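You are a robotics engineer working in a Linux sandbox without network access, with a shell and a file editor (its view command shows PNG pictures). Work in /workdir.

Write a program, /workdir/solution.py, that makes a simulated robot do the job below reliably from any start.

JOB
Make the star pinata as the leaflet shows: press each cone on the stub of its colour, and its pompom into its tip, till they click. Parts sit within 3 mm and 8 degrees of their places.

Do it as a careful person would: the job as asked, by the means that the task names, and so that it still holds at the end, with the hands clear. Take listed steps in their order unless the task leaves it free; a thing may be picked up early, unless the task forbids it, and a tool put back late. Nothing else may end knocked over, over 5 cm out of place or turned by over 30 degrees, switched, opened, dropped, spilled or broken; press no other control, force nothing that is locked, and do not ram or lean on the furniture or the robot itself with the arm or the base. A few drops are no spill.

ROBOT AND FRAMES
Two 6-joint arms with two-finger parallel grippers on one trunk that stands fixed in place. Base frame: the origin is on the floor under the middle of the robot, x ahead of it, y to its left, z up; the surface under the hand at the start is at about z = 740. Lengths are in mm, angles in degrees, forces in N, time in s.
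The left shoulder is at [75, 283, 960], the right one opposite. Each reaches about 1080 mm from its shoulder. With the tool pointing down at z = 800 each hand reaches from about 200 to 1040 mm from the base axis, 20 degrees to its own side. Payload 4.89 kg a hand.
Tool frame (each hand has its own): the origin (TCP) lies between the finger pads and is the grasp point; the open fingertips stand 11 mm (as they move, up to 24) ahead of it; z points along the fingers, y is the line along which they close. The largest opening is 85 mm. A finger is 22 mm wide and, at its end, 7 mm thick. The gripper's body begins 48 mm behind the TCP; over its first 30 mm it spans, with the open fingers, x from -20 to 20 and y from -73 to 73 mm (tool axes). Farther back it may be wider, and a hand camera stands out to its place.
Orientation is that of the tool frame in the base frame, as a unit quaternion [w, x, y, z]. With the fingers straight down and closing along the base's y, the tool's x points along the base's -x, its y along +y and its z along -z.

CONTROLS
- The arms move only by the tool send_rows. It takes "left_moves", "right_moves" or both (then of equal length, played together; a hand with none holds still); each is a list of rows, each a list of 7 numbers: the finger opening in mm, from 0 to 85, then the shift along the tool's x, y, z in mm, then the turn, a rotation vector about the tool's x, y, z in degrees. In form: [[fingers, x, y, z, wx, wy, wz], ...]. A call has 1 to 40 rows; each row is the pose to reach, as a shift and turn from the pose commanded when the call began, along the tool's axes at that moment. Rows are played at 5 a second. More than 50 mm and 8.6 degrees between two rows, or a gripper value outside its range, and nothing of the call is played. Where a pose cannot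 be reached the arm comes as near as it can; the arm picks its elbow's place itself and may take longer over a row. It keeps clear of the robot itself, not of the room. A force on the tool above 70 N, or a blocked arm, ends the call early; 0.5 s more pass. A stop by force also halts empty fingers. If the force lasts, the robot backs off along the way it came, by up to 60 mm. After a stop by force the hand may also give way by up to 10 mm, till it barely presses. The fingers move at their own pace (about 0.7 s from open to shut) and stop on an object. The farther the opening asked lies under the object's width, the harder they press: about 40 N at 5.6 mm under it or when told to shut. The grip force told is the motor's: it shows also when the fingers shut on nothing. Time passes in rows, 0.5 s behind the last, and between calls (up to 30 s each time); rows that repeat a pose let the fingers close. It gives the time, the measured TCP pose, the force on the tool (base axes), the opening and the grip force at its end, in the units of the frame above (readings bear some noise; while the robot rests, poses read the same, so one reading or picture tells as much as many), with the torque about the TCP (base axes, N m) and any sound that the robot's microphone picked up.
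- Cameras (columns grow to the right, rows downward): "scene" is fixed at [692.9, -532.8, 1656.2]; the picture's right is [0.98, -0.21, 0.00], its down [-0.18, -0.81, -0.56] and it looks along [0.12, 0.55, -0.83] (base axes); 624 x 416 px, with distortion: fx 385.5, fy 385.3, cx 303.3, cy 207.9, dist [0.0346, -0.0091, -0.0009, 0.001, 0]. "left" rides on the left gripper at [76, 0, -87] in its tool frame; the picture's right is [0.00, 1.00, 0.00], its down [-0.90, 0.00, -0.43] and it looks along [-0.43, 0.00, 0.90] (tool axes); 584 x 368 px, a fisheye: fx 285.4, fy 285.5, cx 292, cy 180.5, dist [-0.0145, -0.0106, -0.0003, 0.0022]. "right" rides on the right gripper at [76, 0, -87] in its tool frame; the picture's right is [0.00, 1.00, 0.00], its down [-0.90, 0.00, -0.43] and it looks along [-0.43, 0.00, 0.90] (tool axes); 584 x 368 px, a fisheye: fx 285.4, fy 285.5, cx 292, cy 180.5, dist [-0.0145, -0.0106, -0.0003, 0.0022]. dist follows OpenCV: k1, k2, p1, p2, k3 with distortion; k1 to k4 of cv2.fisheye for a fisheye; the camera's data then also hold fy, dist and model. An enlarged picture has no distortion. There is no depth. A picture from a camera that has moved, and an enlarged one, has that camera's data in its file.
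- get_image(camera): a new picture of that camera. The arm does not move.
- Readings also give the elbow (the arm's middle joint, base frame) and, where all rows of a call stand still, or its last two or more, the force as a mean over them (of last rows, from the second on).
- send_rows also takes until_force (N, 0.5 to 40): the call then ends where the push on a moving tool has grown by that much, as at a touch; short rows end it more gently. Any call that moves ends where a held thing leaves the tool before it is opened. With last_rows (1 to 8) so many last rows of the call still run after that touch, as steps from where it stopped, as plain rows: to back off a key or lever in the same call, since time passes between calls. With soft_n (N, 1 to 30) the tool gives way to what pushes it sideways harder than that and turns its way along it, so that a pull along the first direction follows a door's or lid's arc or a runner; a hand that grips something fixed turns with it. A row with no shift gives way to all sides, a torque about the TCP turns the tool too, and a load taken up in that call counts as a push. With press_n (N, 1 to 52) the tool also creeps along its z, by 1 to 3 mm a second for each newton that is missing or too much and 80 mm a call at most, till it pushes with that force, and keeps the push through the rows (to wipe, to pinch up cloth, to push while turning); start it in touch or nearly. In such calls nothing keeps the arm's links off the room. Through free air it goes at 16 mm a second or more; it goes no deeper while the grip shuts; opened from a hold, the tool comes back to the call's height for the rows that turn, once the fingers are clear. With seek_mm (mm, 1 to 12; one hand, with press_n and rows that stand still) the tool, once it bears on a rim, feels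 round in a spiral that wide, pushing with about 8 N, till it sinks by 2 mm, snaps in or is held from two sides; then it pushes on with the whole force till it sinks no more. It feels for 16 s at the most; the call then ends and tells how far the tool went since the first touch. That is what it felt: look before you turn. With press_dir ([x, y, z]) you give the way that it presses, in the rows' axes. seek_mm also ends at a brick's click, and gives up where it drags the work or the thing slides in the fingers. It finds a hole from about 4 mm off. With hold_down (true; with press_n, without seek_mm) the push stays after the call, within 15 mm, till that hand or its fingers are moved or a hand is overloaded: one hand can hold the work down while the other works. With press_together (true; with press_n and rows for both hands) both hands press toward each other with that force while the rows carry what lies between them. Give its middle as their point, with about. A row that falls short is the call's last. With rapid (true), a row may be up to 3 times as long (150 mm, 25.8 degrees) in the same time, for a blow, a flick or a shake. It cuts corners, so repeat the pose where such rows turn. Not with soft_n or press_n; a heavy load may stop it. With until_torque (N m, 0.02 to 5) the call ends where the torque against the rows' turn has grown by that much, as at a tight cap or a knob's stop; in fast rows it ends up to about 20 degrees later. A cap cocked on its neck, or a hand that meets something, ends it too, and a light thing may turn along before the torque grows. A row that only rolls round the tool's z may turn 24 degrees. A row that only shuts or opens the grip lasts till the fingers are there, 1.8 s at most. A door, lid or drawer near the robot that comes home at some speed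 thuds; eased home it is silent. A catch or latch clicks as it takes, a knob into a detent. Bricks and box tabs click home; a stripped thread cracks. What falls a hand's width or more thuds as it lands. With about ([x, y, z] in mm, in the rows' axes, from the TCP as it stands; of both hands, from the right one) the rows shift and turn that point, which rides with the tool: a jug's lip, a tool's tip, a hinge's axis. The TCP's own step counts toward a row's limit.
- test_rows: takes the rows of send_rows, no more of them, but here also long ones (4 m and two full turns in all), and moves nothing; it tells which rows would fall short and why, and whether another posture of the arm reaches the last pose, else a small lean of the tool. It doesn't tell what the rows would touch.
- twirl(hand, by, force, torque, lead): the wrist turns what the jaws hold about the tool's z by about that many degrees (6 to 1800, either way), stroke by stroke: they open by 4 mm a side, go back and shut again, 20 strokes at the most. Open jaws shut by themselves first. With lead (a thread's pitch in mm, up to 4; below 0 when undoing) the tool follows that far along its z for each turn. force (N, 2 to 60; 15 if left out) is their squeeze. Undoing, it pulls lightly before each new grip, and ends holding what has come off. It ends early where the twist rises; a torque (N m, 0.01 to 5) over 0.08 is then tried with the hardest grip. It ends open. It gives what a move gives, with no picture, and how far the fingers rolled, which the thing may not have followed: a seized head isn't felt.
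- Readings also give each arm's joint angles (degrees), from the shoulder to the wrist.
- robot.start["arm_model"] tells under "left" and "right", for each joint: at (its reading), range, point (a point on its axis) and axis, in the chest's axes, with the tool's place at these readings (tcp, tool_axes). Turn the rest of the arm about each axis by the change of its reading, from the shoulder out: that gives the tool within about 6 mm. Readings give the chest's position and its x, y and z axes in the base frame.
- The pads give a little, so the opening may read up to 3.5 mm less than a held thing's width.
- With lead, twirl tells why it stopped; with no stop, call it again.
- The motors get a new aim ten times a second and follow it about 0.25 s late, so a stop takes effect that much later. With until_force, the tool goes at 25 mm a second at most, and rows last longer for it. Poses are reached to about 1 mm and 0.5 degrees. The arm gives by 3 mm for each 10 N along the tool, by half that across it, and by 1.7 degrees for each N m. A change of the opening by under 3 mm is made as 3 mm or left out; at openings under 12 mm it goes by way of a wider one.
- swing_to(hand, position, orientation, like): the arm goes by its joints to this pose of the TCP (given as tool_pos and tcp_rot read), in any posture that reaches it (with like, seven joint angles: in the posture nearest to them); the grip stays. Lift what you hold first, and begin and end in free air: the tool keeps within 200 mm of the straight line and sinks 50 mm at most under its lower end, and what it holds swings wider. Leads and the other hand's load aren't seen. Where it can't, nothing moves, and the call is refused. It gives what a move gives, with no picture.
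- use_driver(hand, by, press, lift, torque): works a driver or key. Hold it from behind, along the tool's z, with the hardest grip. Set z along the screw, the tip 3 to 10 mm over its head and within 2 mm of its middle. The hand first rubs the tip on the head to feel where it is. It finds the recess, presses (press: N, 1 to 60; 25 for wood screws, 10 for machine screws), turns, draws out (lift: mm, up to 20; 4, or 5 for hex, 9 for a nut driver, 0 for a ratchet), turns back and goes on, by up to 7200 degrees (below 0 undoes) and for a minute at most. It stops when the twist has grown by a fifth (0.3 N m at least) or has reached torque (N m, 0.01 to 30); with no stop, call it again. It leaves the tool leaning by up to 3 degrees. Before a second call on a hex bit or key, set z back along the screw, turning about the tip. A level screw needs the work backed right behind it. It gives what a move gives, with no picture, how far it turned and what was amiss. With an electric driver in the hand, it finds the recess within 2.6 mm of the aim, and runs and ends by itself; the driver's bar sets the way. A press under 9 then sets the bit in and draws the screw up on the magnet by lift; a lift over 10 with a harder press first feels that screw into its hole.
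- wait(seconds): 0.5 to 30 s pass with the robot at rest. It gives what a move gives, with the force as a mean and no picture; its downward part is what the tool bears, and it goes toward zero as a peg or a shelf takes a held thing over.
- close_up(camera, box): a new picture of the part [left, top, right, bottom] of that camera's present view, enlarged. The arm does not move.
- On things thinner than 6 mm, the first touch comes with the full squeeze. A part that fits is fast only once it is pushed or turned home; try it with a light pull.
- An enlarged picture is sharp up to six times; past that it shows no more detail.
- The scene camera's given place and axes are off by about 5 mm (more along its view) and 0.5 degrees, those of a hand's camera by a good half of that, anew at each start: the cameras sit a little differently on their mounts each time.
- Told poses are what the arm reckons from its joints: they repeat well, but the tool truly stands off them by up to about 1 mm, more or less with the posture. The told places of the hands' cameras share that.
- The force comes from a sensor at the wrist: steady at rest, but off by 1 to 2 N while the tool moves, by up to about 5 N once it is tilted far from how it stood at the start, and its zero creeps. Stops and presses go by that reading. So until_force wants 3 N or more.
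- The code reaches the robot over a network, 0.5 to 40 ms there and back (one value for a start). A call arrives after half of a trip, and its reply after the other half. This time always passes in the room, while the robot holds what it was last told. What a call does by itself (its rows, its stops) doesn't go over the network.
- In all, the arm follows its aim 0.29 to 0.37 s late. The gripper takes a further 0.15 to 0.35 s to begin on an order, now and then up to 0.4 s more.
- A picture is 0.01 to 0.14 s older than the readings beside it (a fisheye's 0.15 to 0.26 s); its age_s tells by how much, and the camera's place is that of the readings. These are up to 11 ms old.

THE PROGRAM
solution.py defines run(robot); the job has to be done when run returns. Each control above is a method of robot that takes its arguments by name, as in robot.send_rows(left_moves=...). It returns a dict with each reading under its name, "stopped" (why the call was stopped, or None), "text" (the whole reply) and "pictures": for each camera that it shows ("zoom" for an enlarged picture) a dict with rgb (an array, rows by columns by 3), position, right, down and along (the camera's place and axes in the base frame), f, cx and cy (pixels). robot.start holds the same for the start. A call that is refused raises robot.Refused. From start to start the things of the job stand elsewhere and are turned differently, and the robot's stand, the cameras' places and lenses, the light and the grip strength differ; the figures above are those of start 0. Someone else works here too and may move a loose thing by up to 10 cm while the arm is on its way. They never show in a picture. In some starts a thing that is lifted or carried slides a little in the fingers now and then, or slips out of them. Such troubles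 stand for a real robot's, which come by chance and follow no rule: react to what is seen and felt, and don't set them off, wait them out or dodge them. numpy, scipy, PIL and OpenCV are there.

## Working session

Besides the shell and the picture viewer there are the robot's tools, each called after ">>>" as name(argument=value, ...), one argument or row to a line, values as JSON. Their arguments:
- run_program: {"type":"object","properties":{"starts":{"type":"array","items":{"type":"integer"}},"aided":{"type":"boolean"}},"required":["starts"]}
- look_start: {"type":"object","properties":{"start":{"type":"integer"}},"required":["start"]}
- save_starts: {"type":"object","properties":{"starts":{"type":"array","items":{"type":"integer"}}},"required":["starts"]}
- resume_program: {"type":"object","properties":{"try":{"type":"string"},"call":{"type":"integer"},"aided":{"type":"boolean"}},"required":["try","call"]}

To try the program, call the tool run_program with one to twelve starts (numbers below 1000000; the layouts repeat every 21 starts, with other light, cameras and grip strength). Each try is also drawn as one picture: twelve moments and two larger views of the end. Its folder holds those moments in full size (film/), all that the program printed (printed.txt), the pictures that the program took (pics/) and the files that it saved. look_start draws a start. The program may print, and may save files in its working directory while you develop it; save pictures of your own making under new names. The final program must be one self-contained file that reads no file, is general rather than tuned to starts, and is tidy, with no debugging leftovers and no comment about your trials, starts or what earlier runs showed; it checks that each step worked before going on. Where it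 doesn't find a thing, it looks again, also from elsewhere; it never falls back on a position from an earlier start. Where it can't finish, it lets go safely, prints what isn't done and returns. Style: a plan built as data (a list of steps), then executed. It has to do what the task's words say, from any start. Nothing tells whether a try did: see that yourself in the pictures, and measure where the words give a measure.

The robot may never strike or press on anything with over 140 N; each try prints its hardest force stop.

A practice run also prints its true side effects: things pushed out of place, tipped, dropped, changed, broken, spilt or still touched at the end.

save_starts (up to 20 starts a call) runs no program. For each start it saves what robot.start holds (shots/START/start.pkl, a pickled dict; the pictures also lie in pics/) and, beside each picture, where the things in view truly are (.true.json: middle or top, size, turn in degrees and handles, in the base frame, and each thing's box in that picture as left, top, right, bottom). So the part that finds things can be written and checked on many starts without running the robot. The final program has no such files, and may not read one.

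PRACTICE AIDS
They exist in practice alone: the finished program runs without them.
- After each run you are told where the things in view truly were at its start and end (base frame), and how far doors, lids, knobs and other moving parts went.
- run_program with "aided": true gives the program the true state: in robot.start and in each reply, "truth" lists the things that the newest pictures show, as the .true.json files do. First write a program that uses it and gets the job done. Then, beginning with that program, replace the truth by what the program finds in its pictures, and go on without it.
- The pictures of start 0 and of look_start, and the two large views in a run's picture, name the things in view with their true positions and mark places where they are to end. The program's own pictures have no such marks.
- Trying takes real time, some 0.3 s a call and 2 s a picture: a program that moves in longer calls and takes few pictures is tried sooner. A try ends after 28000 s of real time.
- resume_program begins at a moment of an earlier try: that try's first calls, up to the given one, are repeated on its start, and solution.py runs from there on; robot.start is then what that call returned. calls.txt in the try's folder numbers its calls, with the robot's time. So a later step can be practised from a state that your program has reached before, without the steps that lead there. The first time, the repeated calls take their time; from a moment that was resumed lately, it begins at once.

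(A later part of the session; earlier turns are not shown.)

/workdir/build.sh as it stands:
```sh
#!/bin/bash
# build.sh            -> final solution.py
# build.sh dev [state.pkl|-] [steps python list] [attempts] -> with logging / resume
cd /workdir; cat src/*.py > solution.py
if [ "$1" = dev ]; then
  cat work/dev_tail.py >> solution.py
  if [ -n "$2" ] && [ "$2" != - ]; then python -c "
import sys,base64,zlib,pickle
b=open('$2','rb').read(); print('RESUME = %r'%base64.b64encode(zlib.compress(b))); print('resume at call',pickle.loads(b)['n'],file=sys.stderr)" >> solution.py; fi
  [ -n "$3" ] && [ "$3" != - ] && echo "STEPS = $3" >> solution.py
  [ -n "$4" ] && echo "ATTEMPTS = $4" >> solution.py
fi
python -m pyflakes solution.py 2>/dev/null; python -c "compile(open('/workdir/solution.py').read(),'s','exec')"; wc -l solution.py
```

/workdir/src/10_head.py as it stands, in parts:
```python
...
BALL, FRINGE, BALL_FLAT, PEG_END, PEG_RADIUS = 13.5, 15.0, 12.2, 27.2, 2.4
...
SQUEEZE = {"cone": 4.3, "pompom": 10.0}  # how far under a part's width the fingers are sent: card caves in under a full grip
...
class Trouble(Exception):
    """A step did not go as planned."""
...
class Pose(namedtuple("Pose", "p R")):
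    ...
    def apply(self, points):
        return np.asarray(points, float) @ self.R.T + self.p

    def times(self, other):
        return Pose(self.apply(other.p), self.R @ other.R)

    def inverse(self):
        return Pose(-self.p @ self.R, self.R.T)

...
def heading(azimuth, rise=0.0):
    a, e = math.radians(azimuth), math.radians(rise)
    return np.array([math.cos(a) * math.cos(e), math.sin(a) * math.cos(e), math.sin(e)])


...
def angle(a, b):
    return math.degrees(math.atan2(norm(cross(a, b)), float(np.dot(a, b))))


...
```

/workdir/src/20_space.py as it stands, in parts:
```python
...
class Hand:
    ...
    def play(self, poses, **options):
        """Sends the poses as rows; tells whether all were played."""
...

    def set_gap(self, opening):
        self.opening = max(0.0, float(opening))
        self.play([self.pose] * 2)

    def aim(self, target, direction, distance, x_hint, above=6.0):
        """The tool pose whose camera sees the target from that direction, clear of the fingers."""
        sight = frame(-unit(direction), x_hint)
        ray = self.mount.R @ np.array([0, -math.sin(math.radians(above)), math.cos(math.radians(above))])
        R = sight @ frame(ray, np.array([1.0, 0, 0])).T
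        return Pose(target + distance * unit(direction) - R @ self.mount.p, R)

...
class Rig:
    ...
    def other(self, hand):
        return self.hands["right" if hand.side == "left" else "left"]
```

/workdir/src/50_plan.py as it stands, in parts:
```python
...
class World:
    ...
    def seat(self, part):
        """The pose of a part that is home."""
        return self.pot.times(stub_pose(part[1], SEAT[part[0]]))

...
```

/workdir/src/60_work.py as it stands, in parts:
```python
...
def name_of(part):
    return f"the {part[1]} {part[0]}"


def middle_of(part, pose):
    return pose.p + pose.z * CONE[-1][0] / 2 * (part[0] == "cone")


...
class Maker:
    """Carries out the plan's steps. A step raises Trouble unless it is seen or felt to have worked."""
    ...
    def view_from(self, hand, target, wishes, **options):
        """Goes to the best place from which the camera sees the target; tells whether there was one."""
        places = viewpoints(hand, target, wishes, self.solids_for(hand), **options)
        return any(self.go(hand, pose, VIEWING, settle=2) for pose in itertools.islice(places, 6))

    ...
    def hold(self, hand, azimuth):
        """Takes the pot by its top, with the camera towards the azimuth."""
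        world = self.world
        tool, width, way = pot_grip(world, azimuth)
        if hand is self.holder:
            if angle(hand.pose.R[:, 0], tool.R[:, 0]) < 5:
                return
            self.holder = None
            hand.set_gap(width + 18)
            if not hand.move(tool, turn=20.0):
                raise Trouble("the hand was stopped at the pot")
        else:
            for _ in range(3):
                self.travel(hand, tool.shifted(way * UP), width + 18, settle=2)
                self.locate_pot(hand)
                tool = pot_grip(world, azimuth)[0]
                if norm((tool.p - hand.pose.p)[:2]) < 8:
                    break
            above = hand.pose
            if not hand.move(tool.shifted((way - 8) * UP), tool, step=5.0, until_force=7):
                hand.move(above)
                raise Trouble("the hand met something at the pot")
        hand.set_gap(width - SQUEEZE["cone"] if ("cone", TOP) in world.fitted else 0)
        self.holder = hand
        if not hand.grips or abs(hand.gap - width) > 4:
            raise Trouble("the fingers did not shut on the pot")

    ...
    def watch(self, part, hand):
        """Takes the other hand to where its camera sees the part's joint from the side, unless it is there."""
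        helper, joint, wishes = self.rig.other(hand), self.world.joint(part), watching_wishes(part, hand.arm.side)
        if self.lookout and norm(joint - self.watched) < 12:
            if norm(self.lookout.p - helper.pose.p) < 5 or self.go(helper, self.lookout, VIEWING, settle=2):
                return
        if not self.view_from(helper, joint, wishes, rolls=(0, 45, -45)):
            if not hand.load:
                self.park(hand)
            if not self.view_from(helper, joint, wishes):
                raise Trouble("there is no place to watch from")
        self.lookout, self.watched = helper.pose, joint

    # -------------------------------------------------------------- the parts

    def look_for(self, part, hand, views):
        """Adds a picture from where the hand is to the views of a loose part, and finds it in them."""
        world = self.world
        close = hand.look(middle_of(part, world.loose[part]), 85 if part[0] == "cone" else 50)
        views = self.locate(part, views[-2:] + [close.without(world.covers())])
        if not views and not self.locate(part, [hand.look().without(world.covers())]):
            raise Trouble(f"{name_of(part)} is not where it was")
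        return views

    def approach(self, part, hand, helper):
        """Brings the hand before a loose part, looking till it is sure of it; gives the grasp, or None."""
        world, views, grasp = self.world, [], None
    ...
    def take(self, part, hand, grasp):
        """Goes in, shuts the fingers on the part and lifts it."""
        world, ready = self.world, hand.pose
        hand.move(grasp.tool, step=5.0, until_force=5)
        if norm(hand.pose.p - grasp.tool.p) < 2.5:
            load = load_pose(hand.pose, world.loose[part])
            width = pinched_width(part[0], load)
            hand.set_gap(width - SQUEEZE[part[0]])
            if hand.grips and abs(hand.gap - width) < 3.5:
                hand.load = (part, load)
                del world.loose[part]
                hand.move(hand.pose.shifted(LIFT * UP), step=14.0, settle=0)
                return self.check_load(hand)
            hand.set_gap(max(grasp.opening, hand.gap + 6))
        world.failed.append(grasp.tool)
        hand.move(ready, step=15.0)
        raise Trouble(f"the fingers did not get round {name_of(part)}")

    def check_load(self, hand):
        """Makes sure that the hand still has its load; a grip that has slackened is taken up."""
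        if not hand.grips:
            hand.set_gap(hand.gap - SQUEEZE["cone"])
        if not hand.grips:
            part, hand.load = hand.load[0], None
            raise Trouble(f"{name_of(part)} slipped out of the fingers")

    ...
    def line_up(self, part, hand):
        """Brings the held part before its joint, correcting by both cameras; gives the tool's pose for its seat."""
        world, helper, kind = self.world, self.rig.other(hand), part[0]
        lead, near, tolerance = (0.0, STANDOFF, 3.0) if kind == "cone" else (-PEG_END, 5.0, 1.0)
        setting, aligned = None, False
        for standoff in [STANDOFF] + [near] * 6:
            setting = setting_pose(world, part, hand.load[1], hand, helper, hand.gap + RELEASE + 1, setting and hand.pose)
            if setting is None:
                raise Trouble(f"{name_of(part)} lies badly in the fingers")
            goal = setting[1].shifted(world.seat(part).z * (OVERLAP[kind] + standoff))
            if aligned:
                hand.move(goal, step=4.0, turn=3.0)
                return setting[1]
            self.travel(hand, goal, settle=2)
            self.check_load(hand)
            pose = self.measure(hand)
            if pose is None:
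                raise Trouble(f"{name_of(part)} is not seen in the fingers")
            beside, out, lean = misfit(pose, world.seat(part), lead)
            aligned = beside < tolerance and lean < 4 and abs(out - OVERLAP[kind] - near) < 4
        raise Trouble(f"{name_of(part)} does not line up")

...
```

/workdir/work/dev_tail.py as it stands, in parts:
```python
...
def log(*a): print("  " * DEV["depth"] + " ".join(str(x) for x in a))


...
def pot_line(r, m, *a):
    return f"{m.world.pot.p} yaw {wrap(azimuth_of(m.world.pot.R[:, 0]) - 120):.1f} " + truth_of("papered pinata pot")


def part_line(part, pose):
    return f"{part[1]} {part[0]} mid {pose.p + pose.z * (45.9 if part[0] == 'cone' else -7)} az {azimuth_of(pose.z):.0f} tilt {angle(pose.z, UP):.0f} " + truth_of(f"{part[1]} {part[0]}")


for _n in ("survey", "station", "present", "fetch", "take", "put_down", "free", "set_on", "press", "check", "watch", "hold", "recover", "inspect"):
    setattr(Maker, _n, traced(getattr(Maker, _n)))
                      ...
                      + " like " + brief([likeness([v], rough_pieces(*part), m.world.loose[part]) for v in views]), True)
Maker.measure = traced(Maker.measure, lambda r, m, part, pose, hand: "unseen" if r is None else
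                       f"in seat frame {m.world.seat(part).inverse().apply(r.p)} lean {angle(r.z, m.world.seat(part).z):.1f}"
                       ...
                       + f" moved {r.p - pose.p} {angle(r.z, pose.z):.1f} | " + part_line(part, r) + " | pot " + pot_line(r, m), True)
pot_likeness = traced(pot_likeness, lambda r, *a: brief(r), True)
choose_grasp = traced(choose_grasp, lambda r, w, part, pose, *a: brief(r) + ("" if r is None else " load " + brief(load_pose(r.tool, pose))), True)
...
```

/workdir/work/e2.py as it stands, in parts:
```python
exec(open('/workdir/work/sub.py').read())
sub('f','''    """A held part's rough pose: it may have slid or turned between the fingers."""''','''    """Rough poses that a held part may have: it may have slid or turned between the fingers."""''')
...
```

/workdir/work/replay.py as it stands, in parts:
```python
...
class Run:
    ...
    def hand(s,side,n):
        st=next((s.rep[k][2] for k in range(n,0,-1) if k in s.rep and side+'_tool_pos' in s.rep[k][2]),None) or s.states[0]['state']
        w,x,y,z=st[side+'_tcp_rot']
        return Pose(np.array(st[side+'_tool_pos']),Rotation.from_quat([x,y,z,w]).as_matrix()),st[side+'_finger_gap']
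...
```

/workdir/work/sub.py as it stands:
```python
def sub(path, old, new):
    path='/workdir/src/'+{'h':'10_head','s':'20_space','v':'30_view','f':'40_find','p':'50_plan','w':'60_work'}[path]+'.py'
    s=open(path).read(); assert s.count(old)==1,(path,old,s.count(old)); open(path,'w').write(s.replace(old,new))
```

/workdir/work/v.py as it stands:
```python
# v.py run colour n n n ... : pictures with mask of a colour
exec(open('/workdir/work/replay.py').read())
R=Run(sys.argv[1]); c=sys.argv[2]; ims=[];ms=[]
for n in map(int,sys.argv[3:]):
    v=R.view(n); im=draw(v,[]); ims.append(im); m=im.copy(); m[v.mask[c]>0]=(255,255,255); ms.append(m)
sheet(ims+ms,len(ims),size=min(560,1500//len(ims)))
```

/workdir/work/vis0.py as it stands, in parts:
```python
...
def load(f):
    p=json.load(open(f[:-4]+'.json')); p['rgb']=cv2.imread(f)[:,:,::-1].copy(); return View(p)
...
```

```bash
cd /workdir && python work/v.py 024_start0 green 148 149 151 152 && grep -n "#14[0-9]\|#15[0-5]\|measure" runs/024_start0/printed.txt | tail -22 | cut -c1-330
```

```text
202:    #143 t264 R 5 rows  -> [769.9 -68.5 872.2] F[2.5 0.2 0.4] gap 0.0/32 of 0.0
203:    #144 t266 R 5 rows  -> [ 776.5 -104.   889.5] F[2.7 0.6 0.8] gap 0.0/33 of 0.0
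204:  #145 t268 L 9 rows  -> [738.2 116.8 895.3] F[-0.3 -0.3  0.1] gap 42.9/17 of 39.6
206:    #146 t272 R 17 rows  -> [683.4  -4.8 979.2] F[ 1.8  0.1 -0.6] gap 80.7/0 of 80.0
207:  #147 t277 L 18 rows  -> [718.4 117.3 886.9] F[ 0.7 -1.8 -4.2] gap 42.9/17 of 39.6
208:  #148 close_up left
209:  #149 close_up right
211:  = measure in seat frame [ 2.2  7.8 38.6] lean 2.7 moved [ 3.3 13.   4. ] 1.2 | green cone mid [734.8 152.3 892.3] az 100 tilt 66 [truth #149 [739. 153. 891.] tilt 67 yaw 140.0] | pot [753.1  24.9 830.2] yaw -77.5 [truth #149 [754.  24. 812.] tilt 0 yaw -78.0] (0.3s)
212:  #150 t278 L 3 rows  -> [712.4 108.3 881.7] F[ 0.5 -1.8 -4.9] gap 42.9/17 of 39.6
213:  #151 close_up left
214:  #152 close_up right
216:  = measure in seat frame [-2.2  9.  30.1] lean 3.4 moved [ 7.8  2.1 -2.7] 3.2 | green cone mid [732.5 145.2 885.8] az 106 tilt 64 [truth #152 [731. 145. 887.] tilt 67 yaw 141.0] | pot [752.9  24.8 830.1] yaw -77.5 [truth #152 [754.  24. 812.] tilt 0 yaw -78.0] (0.3s)
217:  #153 t280 L 3 rows  -> [703.7 107.8 884.5] F[ 0.9 -1.8 -4.1] gap 42.9/17 of 39.6
218:  #154 close_up left
219:  #155 close_up right
221:  = measure in seat frame [-3.1 10.  27. ] lean 3.5 moved [10.7  0.5 -3.9] 3.3 | green cone mid [738.9 145.  882.5] az 99 tilt 66 [truth #155 [724. 144. 888.] tilt 67 yaw 141.0] | pot [752.7  25.1 830.2] yaw -77.4 [truth #155 [754.  24. 812.] tilt 0 yaw -78.0] (0.3s)
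226:  = measure in seat frame [ 0.  -0.8 31.5] lean 3.0 moved [-0.7  0.2  0. ] 3.1 | green cone mid [727.6 144.9 887.4] az 99 tilt 65 [truth #158 [711. 143. 890.] tilt 66 yaw 123.0] | pot [752.8  24.8 830.1] yaw -77.5 [truth #158 [754.  24. 812.] tilt 0 yaw -78.0] (0.3s)
232:  = measure in seat frame [ 3.1 -7.7 -4.1] lean 7.2 moved [-4.  -6.5  1.7] 6.8 | green cone mid [723.4 110.4 872. ] az 108 tilt 69 [truth #162 [699. 106. 878.] tilt 65 yaw 121.0] | pot [753.8  24.6 830.1] yaw -78.2 [truth #162 [755.  24. 812.] tilt 0 yaw -78.0] (0.3s)
248:    #171 t301 L 2 rows  -> [696.6  69.3 863.7] F[-0.4 -0.8 -3.9] gap 39.3/31 of 39.6 stopped in row 2 (left hand): the held thing left the tool; the commanded pose is now the measured one
249:    #171 t301 R 2 rows  -> [772.6 -60.  872.9] F[ 2.6 -1.1  1.6] gap 0.0/30 of 0.0 stopped in row 2 (left hand): the held thing left the tool; the commanded pose is now the measured one
267:  = measure in seat frame [  4.2 -15.7  15.9] lean 16.8 moved [-10.2 -14.3  -3.3] 17.3 | green cone mid [731.8 131.8 881.8] az 84 tilt 69 [truth #182 [693. 136. 894.] tilt 68 yaw 122.0] | pot [755.3  28.4 830. ] yaw -78.7 [truth #182 [757.  28. 812.] tilt 0 yaw -79.0] (0.3s)
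272:  = measure in seat frame [  3.7 -13.3  18.2] lean 15.1 moved [ -9.  -15.5  -2.3] 14.9 | green cone mid [733.1 135.1 881.3] az 86 tilt 71 [truth #185 [693. 139. 902.] tilt 64 yaw 140.0] | pot [756.6  28.5 829.9] yaw -78.8 [truth #185 [757.  28. 812.] tilt 0 yaw -79.0] (0.3s)
```

View /workdir/work/t.png

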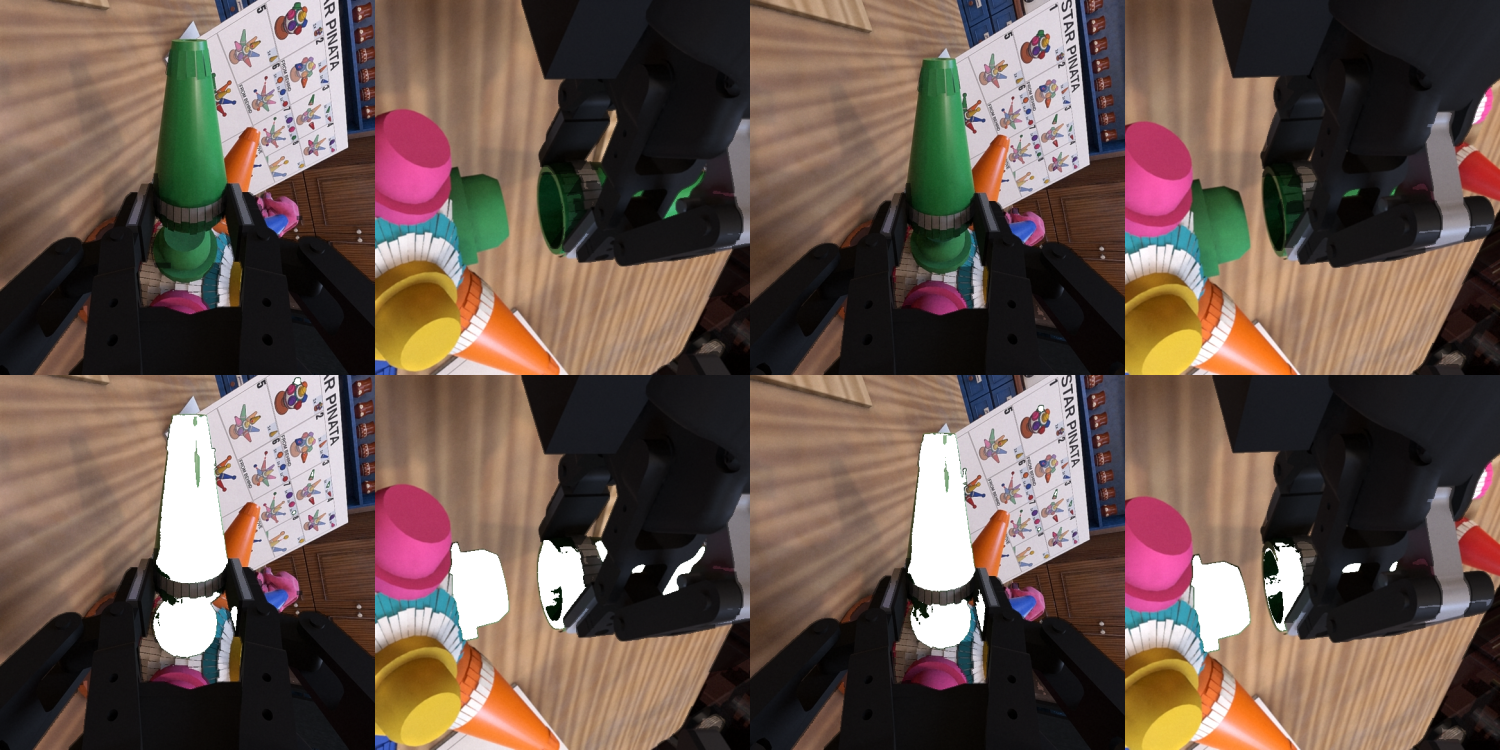

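```bash
cd /workdir && cat > work/e3.py <<'EOF'
exec(open('/workdir/work/sub.py').read())
sub('s','''    def set_gap(self, opening):
        self.opening = max(0.0, float(opening))
        self.play([self.pose] * 2)
''','''    def set_gap(self, opening):
        self.opening = max(0.0, float(opening))
        self.play([self.pose] * 2)

    def firm_up(self):
        """Tightens a grip that is slack; tells whether the fingers hold something."""
        if self.gap - self.opening < 2.2:
            self.set_gap(self.opening - 3)
        return self.grips
''')
sub('w','''            if hand.grips and abs(hand.gap - width) < 3.5:''','''            if hand.firm_up() and abs(hand.gap - width) < 4.5:''')
sub('w','''        """Makes sure that the hand still has its load; a grip that has slackened is taken up."""
        if not hand.grips:
            hand.set_gap(hand.gap - SQUEEZE["cone"])
        if not hand.grips:
''','''        """Makes sure that the hand still has its load."""
        if not hand.firm_up():
''')
sub('w','''        if not hand.grips or abs(hand.gap - width) > 4:''','''        if not hand.firm_up() or abs(hand.gap - width) > 4.5:''')
sub('w','''            pose = self.measure(hand)
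            if pose is None:
                raise Trouble(f"{name_of(part)} is not seen in the fingers")
''','''            pose = self.measure(hand) or self.watch_anew(hand) and self.measure(hand)
            if not pose:
                raise Trouble(f"{name_of(part)} is not seen in the fingers")
''')
sub('w','''        self.lookout, self.watched = helper.pose, joint

''','''        self.lookout, self.watched = helper.pose, joint

    def watch_anew(self, hand):
        """Takes the other hand to a place with another sight of the held part; tells whether there was one."""
        helper, (part, load) = self.rig.other(hand), hand.load
        middle, axis = middle_of(part, hand.pose.times(load)), self.world.seat(part).z
        sight = helper.pose.times(helper.mount).p - middle
        ways = [heading(azimuth, rise) for azimuth in range(0, 360, 20) for rise in (20, 35, 50, 65)]
        wishes = [(2 * abs(way @ axis) + angle(way, sight) / 100, way, 270) for way in ways if 22 < angle(way, sight) < 80]
        if not self.view_from(helper, middle, wishes, rolls=(0, 45, -45)):
            return False
        self.lookout = helper.pose
        return True

''')
s=open('/workdir/work/dev_tail.py').read()
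old=s[s.index('Maker.measure = traced'):s.index('pot_likeness = traced')]
new='''_measure = Maker.measure
def measure(m, hand):
    part, pose = hand.load[0], hand.pose.times(hand.load[1]); t = time.process_time()
    r = _measure(m, hand)
    log("= measure", "unseen" if r is None else f"in seat frame {m.world.seat(part).inverse().apply(r.p)} lean {angle(r.z, m.world.seat(part).z):.1f}"
        + (f" peg {m.world.seat(part).inverse().apply(r.p - PEG_END * r.z)}" if part[0] == "pompom" else "")
        + f" moved {r.p - pose.p} {angle(r.z, pose.z):.1f} | " + part_line(part, r) + " | pot " + pot_line(r, m), f"({time.process_time() - t:.1f}s)")
    return r
Maker.measure = measure
'''
s=s.replace(old,new).replace('"check", "watch",','"check", "watch", "watch_anew",')
open('/workdir/work/dev_tail.py','w').write(s)
EOF
python work/e3.py; ./build.sh dev runs/027_start0/state_06.pkl "range(6,13)" 2
```

```text
2155 solution.py
resume at call 140
```

>>> resume_program(
  try="027_start0",
  call=140,
  aided=true,
)

```text
start 0: the program ran to its end; ended at 634 s after 188 calls; force stops 0; side effects: pinata pompom orange is still touched; picture: runs/029_start0/film.png
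truly, at the start (base frame, mm): papered pinata pot middle [779.0, 22.0, 812.0], turned -39.0 degrees; yellow cone middle [700.0, 303.0, 767.0], turned -158.0 degrees; red cone middle [880.0, 481.0, 795.0], turned -92.0 degrees; blue cone middle [721.0, 384.0, 765.0], turned 13.0 degrees; orange cone middle [809.0, 313.0, 765.0], turned -113.0 degrees; green cone middle [692.0, 510.0, 765.0], turned 97.0 degrees; pink cone middle [787.0, 380.0, 765.0], turned 2.0 degrees; purple cone middle [870.0, 407.0, 765.0], turned -115.0 degrees; yellow pompom middle [735.0, -210.0, 768.0], turned -90.0 degrees; red pompom middle [800.0, -145.0, 768.0], turned -90.0 degrees; blue pompom middle [865.0, -145.0, 768.0], turned -90.0 degrees; orange pompom middle [683.0, -166.0, 749.0], turned 69.0 degrees; green pompom middle [758.0, -338.0, 750.0], turned -19.0 degrees; pink pompom middle [670.0, -310.0, 750.0], turned -125.0 degrees; purple pompom middle [911.0, -279.0, 749.0], turned 60.0 degrees; pompom board middle [800.0, -210.0, 751.0], turned -90.0 degrees
truly, at the end (base frame, mm): papered pinata pot middle [740.0, 91.0, 812.0], turned 140.0 degrees; yellow cone middle [740.0, 91.0, 934.0], turned -45.0 degrees; red cone middle [668.0, 151.0, 874.0], turned 57.0 degrees; blue cone middle [652.0, 58.0, 874.0], turned -66.0 degrees; orange cone middle [724.0, -2.0, 874.0], turned 4.0 degrees; green cone middle [813.0, 31.0, 874.0], turned 56.0 degrees; pink cone middle [829.0, 124.0, 874.0], turned 116.0 degrees; purple cone middle [756.0, 184.0, 874.0], turned 174.0 degrees; yellow pompom middle [735.0, -210.0, 768.0], turned -90.0 degrees; red pompom middle [800.0, -145.0, 768.0], turned -90.0 degrees; blue pompom middle [865.0, -145.0, 768.0], turned -90.0 degrees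; orange pompom middle [800.0, -331.0, 795.0], turned -155.0 degrees; green pompom middle [758.0, -338.0, 750.0], turned -19.0 degrees; pink pompom middle [670.0, -310.0, 750.0], turned -125.0 degrees; purple pompom middle [911.0, -279.0, 749.0], turned 60.0 degrees; pompom board middle [800.0, -210.0, 751.0], turned -90.0 degrees
7.0
  #313 close_up right
  = locate 3/3 views orange pompom mid [ 682.8 -165.9  748.5] az -180 tilt 65 [truth #313 [ 683. -166.  749.] tilt 66 yaw 69.0] like (0.89, 0.86, 0.88) (0.8s)
  = choose_grasp Grasp(cost 2.0 <[ 676.6 -165.9  769.5] z az -179.9 tilt 179.3 x az -19.9> open 37 direct True) load <[-0.  0. 18.] z az 160.0 tilt 114.0 x az -20.5> (0.4s)
  #314 t607 R 1 rows  -> [ 677.1 -165.8  814.7] F[0.  0.5 0.5] gap 37.2/0 of 37.0
  take (pompom, orange) right Grasp(cost 2.0 <[ 676.6 -165.9  769.5] z az -179.9 tilt 179.3 x az -19.9> open 37 direct True)
    #315 t610 R 11 rows {'until_force': 5} -> [ 676.9 -165.7  770.2] F[0.2 0.  0.7] gap 37.2/0 of 37.0
    #316 t612 R 2 rows  -> [ 676.9 -165.7  770.2] F[ 0.1 -0.1  0.5] gap 24.3/38 of 17.0
    #317 t614 R 5 rows  -> [ 676.5 -166.2  809.5] F[ 0.  -0.5 -0.1] gap 24.3/39 of 17.0
set_on (pompom, orange) right
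  watch (pompom, orange) right
  #318 t619 R 23 rows  -> [ 720.2 -144.6  889.3] F[-0.3  0.2  0.4] gap 24.3/38 of 17.0
  #319 t625 R 23 rows  -> [714.7 -79.5 930.9] F[ 0.9 -0.7  0.8] gap 24.9/40 of 17.0
  #320 close_up right
  #321 close_up left
    like (0.90, None)
  = measure unseen (0.7s)
  watch_anew right
    #322 t628 L 11 rows  -> [ 588.2 -161.   992.3] F[-0.1 -1.5 -3.7] gap 80.4/0 of 80.0
  #323 close_up right
  #324 close_up left
    like (0.90, 0.94)
  = measure in seat frame [ 2.3 -0.5 29.3] lean 3.6 peg [3.2 1.  2.1] moved [-1.   0.9  1.7] 3.8 | orange pompom mid [711.6 -72.6 911.3] az -96 tilt 67 [truth #324 [713. -73. 911.] tilt 67 yaw 140.0] | pot [738.6  91.  830.6] yaw 140.6 [truth #324 [740.  91. 812.] tilt 0 yaw 140.0] (0.7s)
  #325 t630 R 3 rows  -> [715.7 -72.  924.4] F[ 0.3 -0.6  1.1] gap 24.9/40 of 17.0
  #326 close_up right
  #327 close_up left
    like (0.91, 0.96)
  = measure in seat frame [ 0.1  0.6 19.8] lean 4.2 peg [ 1.9 -0.3 -7.3] moved [-0.5 -0.3  0.4] 4.0 | orange pompom mid [712.5 -65.4 905.4] az -101 tilt 69 [truth #327 [714. -66. 905.] tilt 65 yaw 134.0] | pot [738.4  90.6 830.6] yaw 140.6 [truth #327 [740.  91. 812.] tilt 0 yaw 140.0] (0.7s)
fit pompom orange: the orange pompom lies badly in the fingers
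recover
  put_down right right
    #328 t634 R 14 rows  -> [ 804.8 -333.8  815.6] F[0.  0.1 0.8] gap 24.9/40 of 17.0 right hand out of reach, approached as far as the arm can: row 11 (row 11: the arm would meet the other arm; short by 18.0 mm and 4.0 degrees)
fit pompom orange: the right arm fell short
LEFT [('fit', 'pompom', 'orange'), ('fit', 'pompom', 'blue')]
```

```bash
cd /workdir && cut -c1-300 runs/029_start0/printed.txt | grep -v "^ *like\|pot_likeness\|close_up" | head -150
```

```text
==== step 6 ('fit', 'cone', 'red') after call 140
present (cone, red) left
  #141 t267 L 15 rows  -> [ 499.5  399.4 1101. ] F[ 0.3  0.  -0.2] gap 52.8/0 of 52.5
  hold right 90.15
    #142 t272 R 21 rows  -> [752.4  18.7 953.9] F[0.6 0.3 0.9] gap 54.0/0 of 54.0
    = locate_pot [752.   20.  831.1] yaw -79.6 [truth #143 [753.  19. 812.] tilt 0 yaw -80.0] (0.1s)
    #144 t274 R 10 rows {'until_force': 7} -> [751.5  20.2 914.3] F[0.1 0.3 0.9] gap 54.0/0 of 54.0
    #145 t276 R 2 rows  -> [752.   20.1 914.6] F[ 1.2 -0.2  1. ] gap 35.7/40 of 0.0
  #146 t279 R 13 rows  -> [752.3  19.2 914.6] F[2.1 0.3 0.5] gap 35.7/40 of 0.0
  #147 t283 R 15 rows  -> [753.5  18.6 914.4] F[ 1.  -1.1  0.4] gap 35.7/40 of 0.0
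  = locate_pot [753.4  19.4 831.1] yaw 99.1 [truth #148 [753.  19. 812.] tilt 0 yaw 99.0] (0.1s)
  #149 t285 R 2 rows  -> [752.9  19.6 914.5] F[0.3 0.3 0.8] gap 54.0/0 of 54.0
  #150 t286 R 2 rows  -> [752.7  18.8 953.9] F[0.2 0.2 0. ] gap 54.0/0 of 54.0
  watch (cone, red) left
    #151 t289 R 14 rows  -> [644.4  88.3 988.3] F[ 1.  -0.3 -0.6] gap 80.1/0 of 80.0
fetch (cone, red) left
  #152 t293 L 14 rows  -> [839.6 478.4 938. ] F[-0.4 -0.8 -0.6] gap 80.7/0 of 80.0
  = locate 1/1 views red cone mid [879.6 480.9 796.4] az -4 tilt 1 [truth #153 [880. 481. 795.] tilt 0 yaw -92.0] like (0.96) (0.3s)
  = choose_grasp Grasp(cost 1.4 <[872.7 479.6 798.3] z az 11.1 tilt 144.9 x az -169.5> open 54 direct True) load <[22.3  0.  42.7] z az -180.0 tilt 144.0 x az 0.0> (2.3s)
  #154 t298 L 8 rows  -> [846.9 475.3 836. ] F[ 0.3 -1.  -2.2] gap 53.7/0 of 53.7
  = locate 2/2 views red cone mid [879.5 480.9 796.4] az -2 tilt 1 [truth #155 [880. 481. 795.] tilt 0 yaw -92.0] like (0.96, 0.96) (0.5s)
  = choose_grasp Grasp(cost 1.4 <[872.7 479.3 798.3] z az 13.8 tilt 144.9 x az -166.7> open 54 direct True) load <[22.3  0.  42.7] z az -180.0 tilt 144.0 x az 0.0> (0.5s)
  #156 t300 L 1 rows  -> [848.3 472.5 835.2] F[ 0.3 -0.8 -2.3] gap 53.7/0 of 53.7
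  take (cone, red) left Grasp(cost 1.4 <[872.7 479.3 798.3] z az 13.8 tilt 144.9 x az -166.7> open 54 direct True)
    #157 t302 L 10 rows {'until_force': 5} -> [872.2 479.1 797.4] F[ 0.1 -0.9 -2.8] gap 53.7/0 of 53.7
    #158 t304 L 2 rows  -> [872.2 479.2 797.5] F[ 0.6 -1.2 -2.5] gap 39.3/9 of 37.2
    #159 t306 L 2 rows  -> [872.2 479.2 797.5] F[ 0.4 -1.  -2.3] gap 38.7/21 of 34.2
    #160 t308 L 5 rows  -> [872.3 479.4 838.1] F[ 0.1 -1.1 -3.3] gap 38.7/21 of 34.2
set_on (cone, red) left
  watch (cone, red) left
  #161 t313 L 25 rows  -> [738.7 138.3 893.4] F[-0.1  1.8  1.9] gap 39.6/24 of 34.2
  = measure in seat frame [-2.  -0.4 29.6] lean 1.4 moved [-0.2  1.2 -1. ] 1.0 | red cone mid [734.7 140.6 886.8] az 99 tilt 64 [truth #163 [734. 139. 886.] tilt 64 yaw 15.0] | pot [754.   20.7 831.2] yaw 99.1 [truth #163 [753.  19. 812.] tilt 0 yaw 99.0] (0.7s)
  #164 t315 L 2 rows  -> [738.6 139.4 894.4] F[0.3 1.5 1.8] gap 39.6/24 of 34.2
  #165 t319 L 14 rows {'until_force': 5} -> [743.1 113.4 882.5] F[0.1 2.1 2.5] gap 39.6/24 of 34.2 stopped in row 14 (left hand): the force on the tool changed by as much as was asked; the commanded pose now lies on the row's line, as far along as t
  = measure in seat frame [0.4 0.4 1.5] lean 0.2 moved [ 0.2 -0.7  0.3] 0.1 | red cone mid [739.4 114.8 876.2] az 99 tilt 65 [truth #167 [739. 113. 875.] tilt 65 yaw 15.0] | pot [754.   20.4 831.3] yaw 99.1 [truth #167 [753.  19. 812.] tilt 0 yaw 99.0] (0.7s)
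  press (cone, red) left 1.51
    #168 t325 R 26 rows  -> [ 779.7 -142.2  909.4] F[ 3.1 -0.1  0.8] gap 0.0/32 of 0.0
    #169 t328 R 6 rows {'until_force': 3} -> [ 779.9 -135.1  906.4] F[ 3.  -1.3  1.1] gap 0.0/30 of 0.0 stopped in row 6 (right hand): the force on the tool changed by as much as was asked; the commanded pose now lies on the row's line, as far along as t
    #170 t329 L 2 rows  -> [743.4 113.2 882.6] F[-2.6  9.2  4.1] gap 39.6/24 of 34.2
    #170 t329 R 2 rows  -> [ 780.1 -134.9  906.5] F[ 3.2 -8.1  3.4] gap 0.0/30 of 0.0
    #171 t330 L 2 rows  -> [743.9 112.8 882.5] F[-5.5 14.8  8.5] gap 39.6/24 of 34.2
    #171 t330 R 2 rows  -> [ 780.3 -134.9  906.5] F[  3.4 -13.2   6.8] gap 0.0/30 of 0.0
    #172 t331 L 2 rows  -> [743.7 112.1 882. ] F[-7.  18.7  8.5] gap 39.6/24 of 34.2 heard: snap
    #172 t331 R 2 rows  -> [ 780.3 -134.7  906.6] F[  1.7 -20.5  10.9] gap 0.0/30 of 0.0 heard: snap
    #173 t332 L 4 rows  -> [743.3 112.3 881.7] F[-0.6  2.9  1.2] gap 39.6/24 of 34.2
    #173 t332 R 4 rows  -> [ 780.  -134.8  906.5] F[ 3.7 -3.6  3. ] gap 0.0/30 of 0.0
    #174 t333 R 2 rows  -> [ 785.3 -168.9  922.8] F[ 2.9 -0.2  0.3] gap 0.0/32 of 0.0
  #175 t335 L 2 rows  -> [743.4 112.3 881.7] F[-0.2  1.3  1.8] gap 51.9/0 of 51.6
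  #176 t337 L 6 rows  -> [752.4 138.5 917.5] F[-0.3  0.7  2.2] gap 51.9/0 of 51.6
check (cone, red) left
  = fit_joint (0.49, 0.29, 0.29) pot moved [0.  0.5 0.2]
==== step 7 ('fit', 'cone', 'purple') after call 177
present (cone, purple) left
  #178 t342 L 21 rows  -> [ 500.5  400.2 1100.9] F[-0.1  0.4  0.3] gap 51.9/0 of 51.6
  hold right 149.49
    #179 t346 R 15 rows  -> [754.2  21.6 954.7] F[ 0.3 -0.2  0.6] gap 54.3/0 of 54.0
    = locate_pot [753.   19.6 831.1] yaw 99.0 [truth #180 [754.  19. 812.] tilt 0 yaw 99.0] (0.1s)
    #181 t349 R 10 rows {'until_force': 7} -> [752.6  18.6 913.9] F[0.6 0.  0.8] gap 54.3/0 of 54.0
    #182 t351 R 2 rows  -> [753.1  19.4 914.3] F[0.7 0.8 0.9] gap 36.0/39 of 0.0
  #183 t354 R 13 rows  -> [753.6  20.5 914.1] F[ 0.7 -0.4  0.8] gap 36.0/40 of 0.0
  = locate_pot [753.5  21.3 831.1] yaw 159.7 [truth #184 [754.  21. 812.] tilt 0 yaw 159.0] (0.1s)
  #185 t356 R 2 rows  -> [753.6  20.5 914.1] F[0.5 0.2 0.9] gap 54.3/0 of 54.0
  #186 t357 R 2 rows  -> [754.   20.6 954.4] F[0.3 0.4 0.2] gap 54.3/0 of 54.0
  watch (cone, purple) left
    #187 t359 R 9 rows  -> [643.1  87.8 986.6] F[ 0.3 -0.3 -0.2] gap 80.4/0 of 80.0
fetch (cone, purple) left
  #188 t363 L 14 rows  -> [830.8 410.2 910.6] F[-0.3 -0.4 -1. ] gap 80.1/0 of 80.0
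  = locate 1/1 views purple cone mid [870.  407.  766.4] az 156 tilt 99 [truth #189 [870. 407. 765.] tilt 101 yaw -115.0] like (0.95) (0.3s)
  = choose_grasp Grasp(cost 0.7 <[872.9 405.7 778.7] z az -24.3 tilt 156.9 x az 155.7> open 54 direct True) load <[-36.9  -0.   21.2] z az -0.0 tilt 104.0 x az 180.0> (0.2s)
  #190 t366 L 8 rows  -> [856.9 412.6 820.6] F[-0.2 -0.5 -0.9] gap 54.0/0 of 53.7
  = locate 2/2 views purple cone mid [869.6 407.2 767.2] az 155 tilt 101 [truth #191 [870. 407. 765.] tilt 101 yaw -115.0] like (0.95, 0.87) (0.5s)
  = choose_grasp Grasp(cost 0.6 <[872.1 406.  779.5] z az -24.7 tilt 155.2 x az 155.3> open 54 direct True) load <[-36.9   0.   21.2] z az 0.0 tilt 104.0 x az -180.0> (0.1s)
  #192 t367 L 1 rows  -> [854.8 413.9 820.4] F[ 0.2 -0.4 -0.9] gap 54.0/0 of 53.7
  take (cone, purple) left Grasp(cost 0.6 <[872.1 406.  779.5] z az -24.7 tilt 155.2 x az 155.3> open 54 direct True)
    #193 t370 L 11 rows {'until_force': 5} -> [872.3 406.4 779.3] F[ 0.9 -0.5 -0.6] gap 54.0/0 of 53.7
    #194 t372 L 2 rows  -> [872.4 406.4 779.5] F[ 0.6 -0.7 -0.9] gap 39.6/17 of 35.5
    #195 t373 L 5 rows  -> [871.9 406.  819.7] F[ 0.  -0.6 -1.4] gap 39.6/17 of 35.5
set_on (cone, purple) left
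  watch (cone, purple) left
  #196 t377 L 14 rows  -> [737.1 132.9 895.5] F[0.  0.6 0. ] gap 40.5/19 of 35.5
  = measure in seat frame [-0.4 -0.3 31.4] lean 1.3 moved [ 0.2 -0.5  1.3] 1.3 | purple cone mid [733.1 141.6 887.8] az 100 tilt 66 [truth #198 [733. 142. 886.] tilt 65 yaw -167.0] | pot [754.4  20.3 831.6] yaw 159.5 [truth #198 [754.  21. 812.] tilt 0 yaw 159.0] (0.7s)
  #199 t378 L 2 rows  -> [737.8 131.4 896.3] F[-0.1  0.3 -0.2] gap 40.5/20 of 35.5
  #200 t382 L 14 rows {'until_force': 5} -> [742.7 105.4 884.2] F[-2.   2.6  2.7] gap 40.5/19 of 35.5
  = measure in seat frame [0.1 0.2 1.3] lean 0.4 moved [-0.   0.3  0. ] 0.3 | purple cone mid [738.7 114.6 876.6] az 99 tilt 65 [truth #202 [739. 115. 875.] tilt 65 yaw -167.0] | pot [754.1  20.6 831.7] yaw 159.5 [truth #202 [754.  21. 812.] tilt 0 yaw 159.0] (0.7s)
  press (cone, purple) left 1.28
    #203 t389 R 28 rows  -> [ 782.4 -141.2  908.6] F[2.6 0.  1.1] gap 0.0/30 of 0.0
    #204 t391 R 5 rows {'until_force': 3} -> [ 780.  -134.9  905.1] F[ 2.6 -0.3  0.8] gap 0.0/31 of 0.0
    #205 t392 L 2 rows  -> [743.1 105.  884.2] F[-3.4 10.8  6.8] gap 40.5/20 of 35.5
    #205 t392 R 2 rows  -> [ 780.3 -134.1  905.3] F[ 3.6 -4.8  2.3] gap 0.0/30 of 0.0
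    #206 t393 L 2 rows  -> [743.  103.9 884. ] F[-5.7 16.6  9.2] gap 40.5/19 of 35.5 heard: snap
    #206 t393 R 2 rows  -> [ 780.5 -134.1  905.2] F[  3.5 -11.9   5.6] gap 0.0/30 of 0.0 heard: snap
    #207 t394 L 3 rows  -> [742.9 104.1 883.9] F[-1.1  2.   2.9] gap 40.5/19 of 35.5
    #207 t394 R 3 rows  -> [ 780.1 -134.2  905.2] F[ 4.1 -2.6  2.2] gap 0.0/30 of 0.0
    #208 t396 R 5 rows  -> [ 785.9 -169.   921.8] F[ 2.8 -0.1  0.9] gap 0.0/30 of 0.0
  #209 t398 L 2 rows  -> [742.9 104.2 883.1] F[-0.4  0.3  0.3] gap 52.8/0 of 52.5
  #210 t400 L 6 rows  -> [752.4  96.  926. ] F[-0.7  0.6 -0.1] gap 52.8/0 of 52.5
check (cone, purple) left
  = fit_joint (1.36, 0.22, 0.89) pot moved [ 0.4 -0.2  0.1]
==== step 8 ('fit', 'cone', 'pink') after call 211
present (cone, pink) left
  #212 t403 L 15 rows  -> [ 498.2  398.7 1099.9] F[-0.2  0.2  0.5] gap 52.8/0 of 52.5
  hold right 149.71
    #213 t407 R 15 rows  -> [754.6  20.  953.6] F[0.7 0.  0.8] gap 54.3/0 of 54.0
    = locate_pot [753.5  21.1 831.1] yaw 159.5 [truth #214 [754.  21. 812.] tilt 0 yaw 159.0] (0.1s)
    #215 t410 R 10 rows {'until_force': 7} -> [753.2  21.4 914.4] F[0.  0.8 1.2] gap 54.3/0 of 54.0
    #216 t412 R 2 rows  -> [753.2  21.4 914.5] F[0.1 0.8 1.5] gap 35.7/40 of 0.0
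  #217 t415 R 13 rows  -> [753.9  20.3 914.4] F[-0.9  1.8  1.1] gap 35.7/40 of 0.0
  = locate_pot [754.7  21.1 831.1] yaw -140.4 [truth #218 [755.  21. 812.] tilt 0 yaw -141.0] (0.1s)
  #219 t417 R 2 rows  -> [753.9  20.3 914.4] F[-0.2 -0.1  0.9] gap 54.0/0 of 54.0
  #220 t418 R 2 rows  -> [753.9  20.  954.1] F[0.3 0.3 0.7] gap 54.0/0 of 54.0
  watch (cone, pink) left
    #221 t420 R 9 rows  -> [644.   88.5 987.2] F[ 0.5  0.  -0.6] gap 80.1/0 of 80.0
fetch (cone, pink) left
  #222 t423 L 12 rows  -> [747.2 377.2 910.7] F[ 0.4  0.  -0.6] gap 80.7/0 of 80.0
  = locate 1/1 views pink cone mid [786.7 380.5 767.1] az -89 tilt 101 [truth #223 [787. 380. 765.] tilt 101 yaw 1.0] like (0.94) (0.1s)
  = choose_grasp Grasp(cost 0.7 <[786.7 383.2 779.5] z az 91.2 tilt 154.8 x az -88.8> open 54 direct True) load <[-36.9  -0.   21.2] z az 0.0 tilt 104.0 x az -180.0> (0.1s)
  #224 t428 L 17 rows  -> [786.9 363.7 820.7] F[-0.4 -0.4 -1. ] gap 53.7/0 of 53.7
  = locate 2/2 views pink cone mid [787.3 380.7 766.6] az -89 tilt 102 [truth #225 [787. 380. 765.] tilt 101 yaw 1.0] like (0.95, 0.93) (0.2s)
  = choose_grasp Grasp(cost 0.6 <[787.3 383.3 779. ] z az 91.3 tilt 154.4 x az -88.7> open 54 direct True) load <[-36.9   0.   21.2] z az 0.0 tilt 104.0 x az -180.0> (0.1s)
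  #226 t429 L 1 rows  -> [788.  364.5 819.7] F[-0.8 -0.3 -1.1] gap 53.7/0 of 53.7
  take (cone, pink) left Grasp(cost 0.6 <[787.3 383.3 779. ] z az 91.3 tilt 154.4 x az -88.7> open 54 direct True)
    #227 t432 L 10 rows {'until_force': 5} -> [787.7 383.1 778.8] F[-0.6 -0.1 -0.4] gap 53.7/0 of 53.7
    #228 t434 L 2 rows  -> [787.9 383.2 779. ] F[-0.7 -0.2 -0.5] gap 39.6/17 of 35.5
    #229 t436 L 5 rows  -> [787.1 383.3 818.6] F[-0.4 -0.7 -1.7] gap 39.6/17 of 35.5
set_on (cone, pink) left
  watch (cone, pink) left
  #230 t441 L 24 rows  -> [742.9 163.8 886.9] F[0.  0.5 0. ] gap 39.6/17 of 35.5
  #231 t444 L 6 rows  -> [737.  132.6 896.9] F[-0.2  0.8  0. ] gap 40.5/20 of 35.5
  = measure in seat frame [ 1.1 -1.9 32.4] lean 0.6 moved [-0.8  0.1  1.7] 0.5 | pink cone mid [733.5 141.6 890.1] az 99 tilt 65 [truth #233 [733. 142. 888.] tilt 65 yaw -165.0] | pot [755.4  20.3 831.6] yaw -140.5 [truth #233 [755.  21. 812.] tilt 0 yaw -141.0] (0.7s)
  #234 t446 L 2 rows  -> [739.2 131.9 894.8] F[-0.6 -0.1  0.2] gap 40.5/21 of 35.5
  #235 t449 L 14 rows {'until_force': 5} -> [743.3 105.1 883.6] F[-1.   4.1  2. ] gap 40.5/21 of 35.5
  = measure in seat frame [0.7 0.3 1.2] lean 0.5 moved [-0.   0.3  0.1] 0.2 | pink cone mid [739.8 114.4 876.9] az 99 tilt 65 [truth #237 [740. 115. 875.] tilt 65 yaw -164.0] | pot [755.2  20.6 831.6] yaw -140.5 [truth #237 [755.  21. 812.] tilt 0 yaw -141.0] (0.8s)
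  press (cone, pink) left 1.24
    #238 t456 R 28 rows  -> [ 783.  -141.6  908.3] F[ 2.2 -0.4  1.1] gap 0.0/32 of 0.0
    #239 t458 R 6 rows {'until_force': 3} -> [ 781.2 -135.2  905.5] F[ 2.2 -0.5  0.5] gap 0.0/33 of 0.0
    #240 t459 L 2 rows  -> [743.6 104.6 883.6] F[-3.5  9.8  4.7] gap 40.5/21 of 35.5
    #240 t459 R 2 rows  -> [ 781.2 -134.4  905.4] F[ 2.1 -6.1  4.2] gap 0.0/30 of 0.0
    #241 t460 L 2 rows  -> [743.5 103.6 883.3] F[-5.9 16.5  9.2] gap 40.5/21 of 35.5 heard: snap
    #241 t460 R 2 rows  -> [ 781.3 -134.3  905.4] F[  2.8 -12.3   6.3] gap 0.0/30 of 0.0 heard: snap
    #242 t462 L 3 rows  -> [743.4 103.9 883.2] F[-0.9  1.8  2.7] gap 40.5/21 of 35.5
    #242 t462 R 3 rows  -> [ 781.1 -134.4  905.4] F[ 3.5 -3.3  2.6] gap 0.0/30 of 0.0
    #243 t463 R 5 rows  -> [ 786.5 -169.2  921.4] F[2.4 0.4 1. ] gap 0.0/32 of 0.0
  #244 t465 L 2 rows  -> [743.5 103.8 882.3] F[-0.6  0.7  0.1] gap 52.8/0 of 52.5
  #245 t467 L 6 rows  -> [752.3  96.1 926.1] F[-0.3 -0.4 -0.3] gap 52.8/0 of 52.5
check (cone, pink) left
  = fit_joint (0.91, 0.36, 0.52) pot moved [-0.3 -0.4  0.2]
==== step 9 ('fit', 'cone', 'yellow') after call 246
present (cone, yellow) left
  watch (cone, yellow) left
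    #247 t470 R 11 rows  -> [690.3 -96.1 989.5] F[ 1.6 -0.5 -0.2] gap 80.4/0 of 80.0
```

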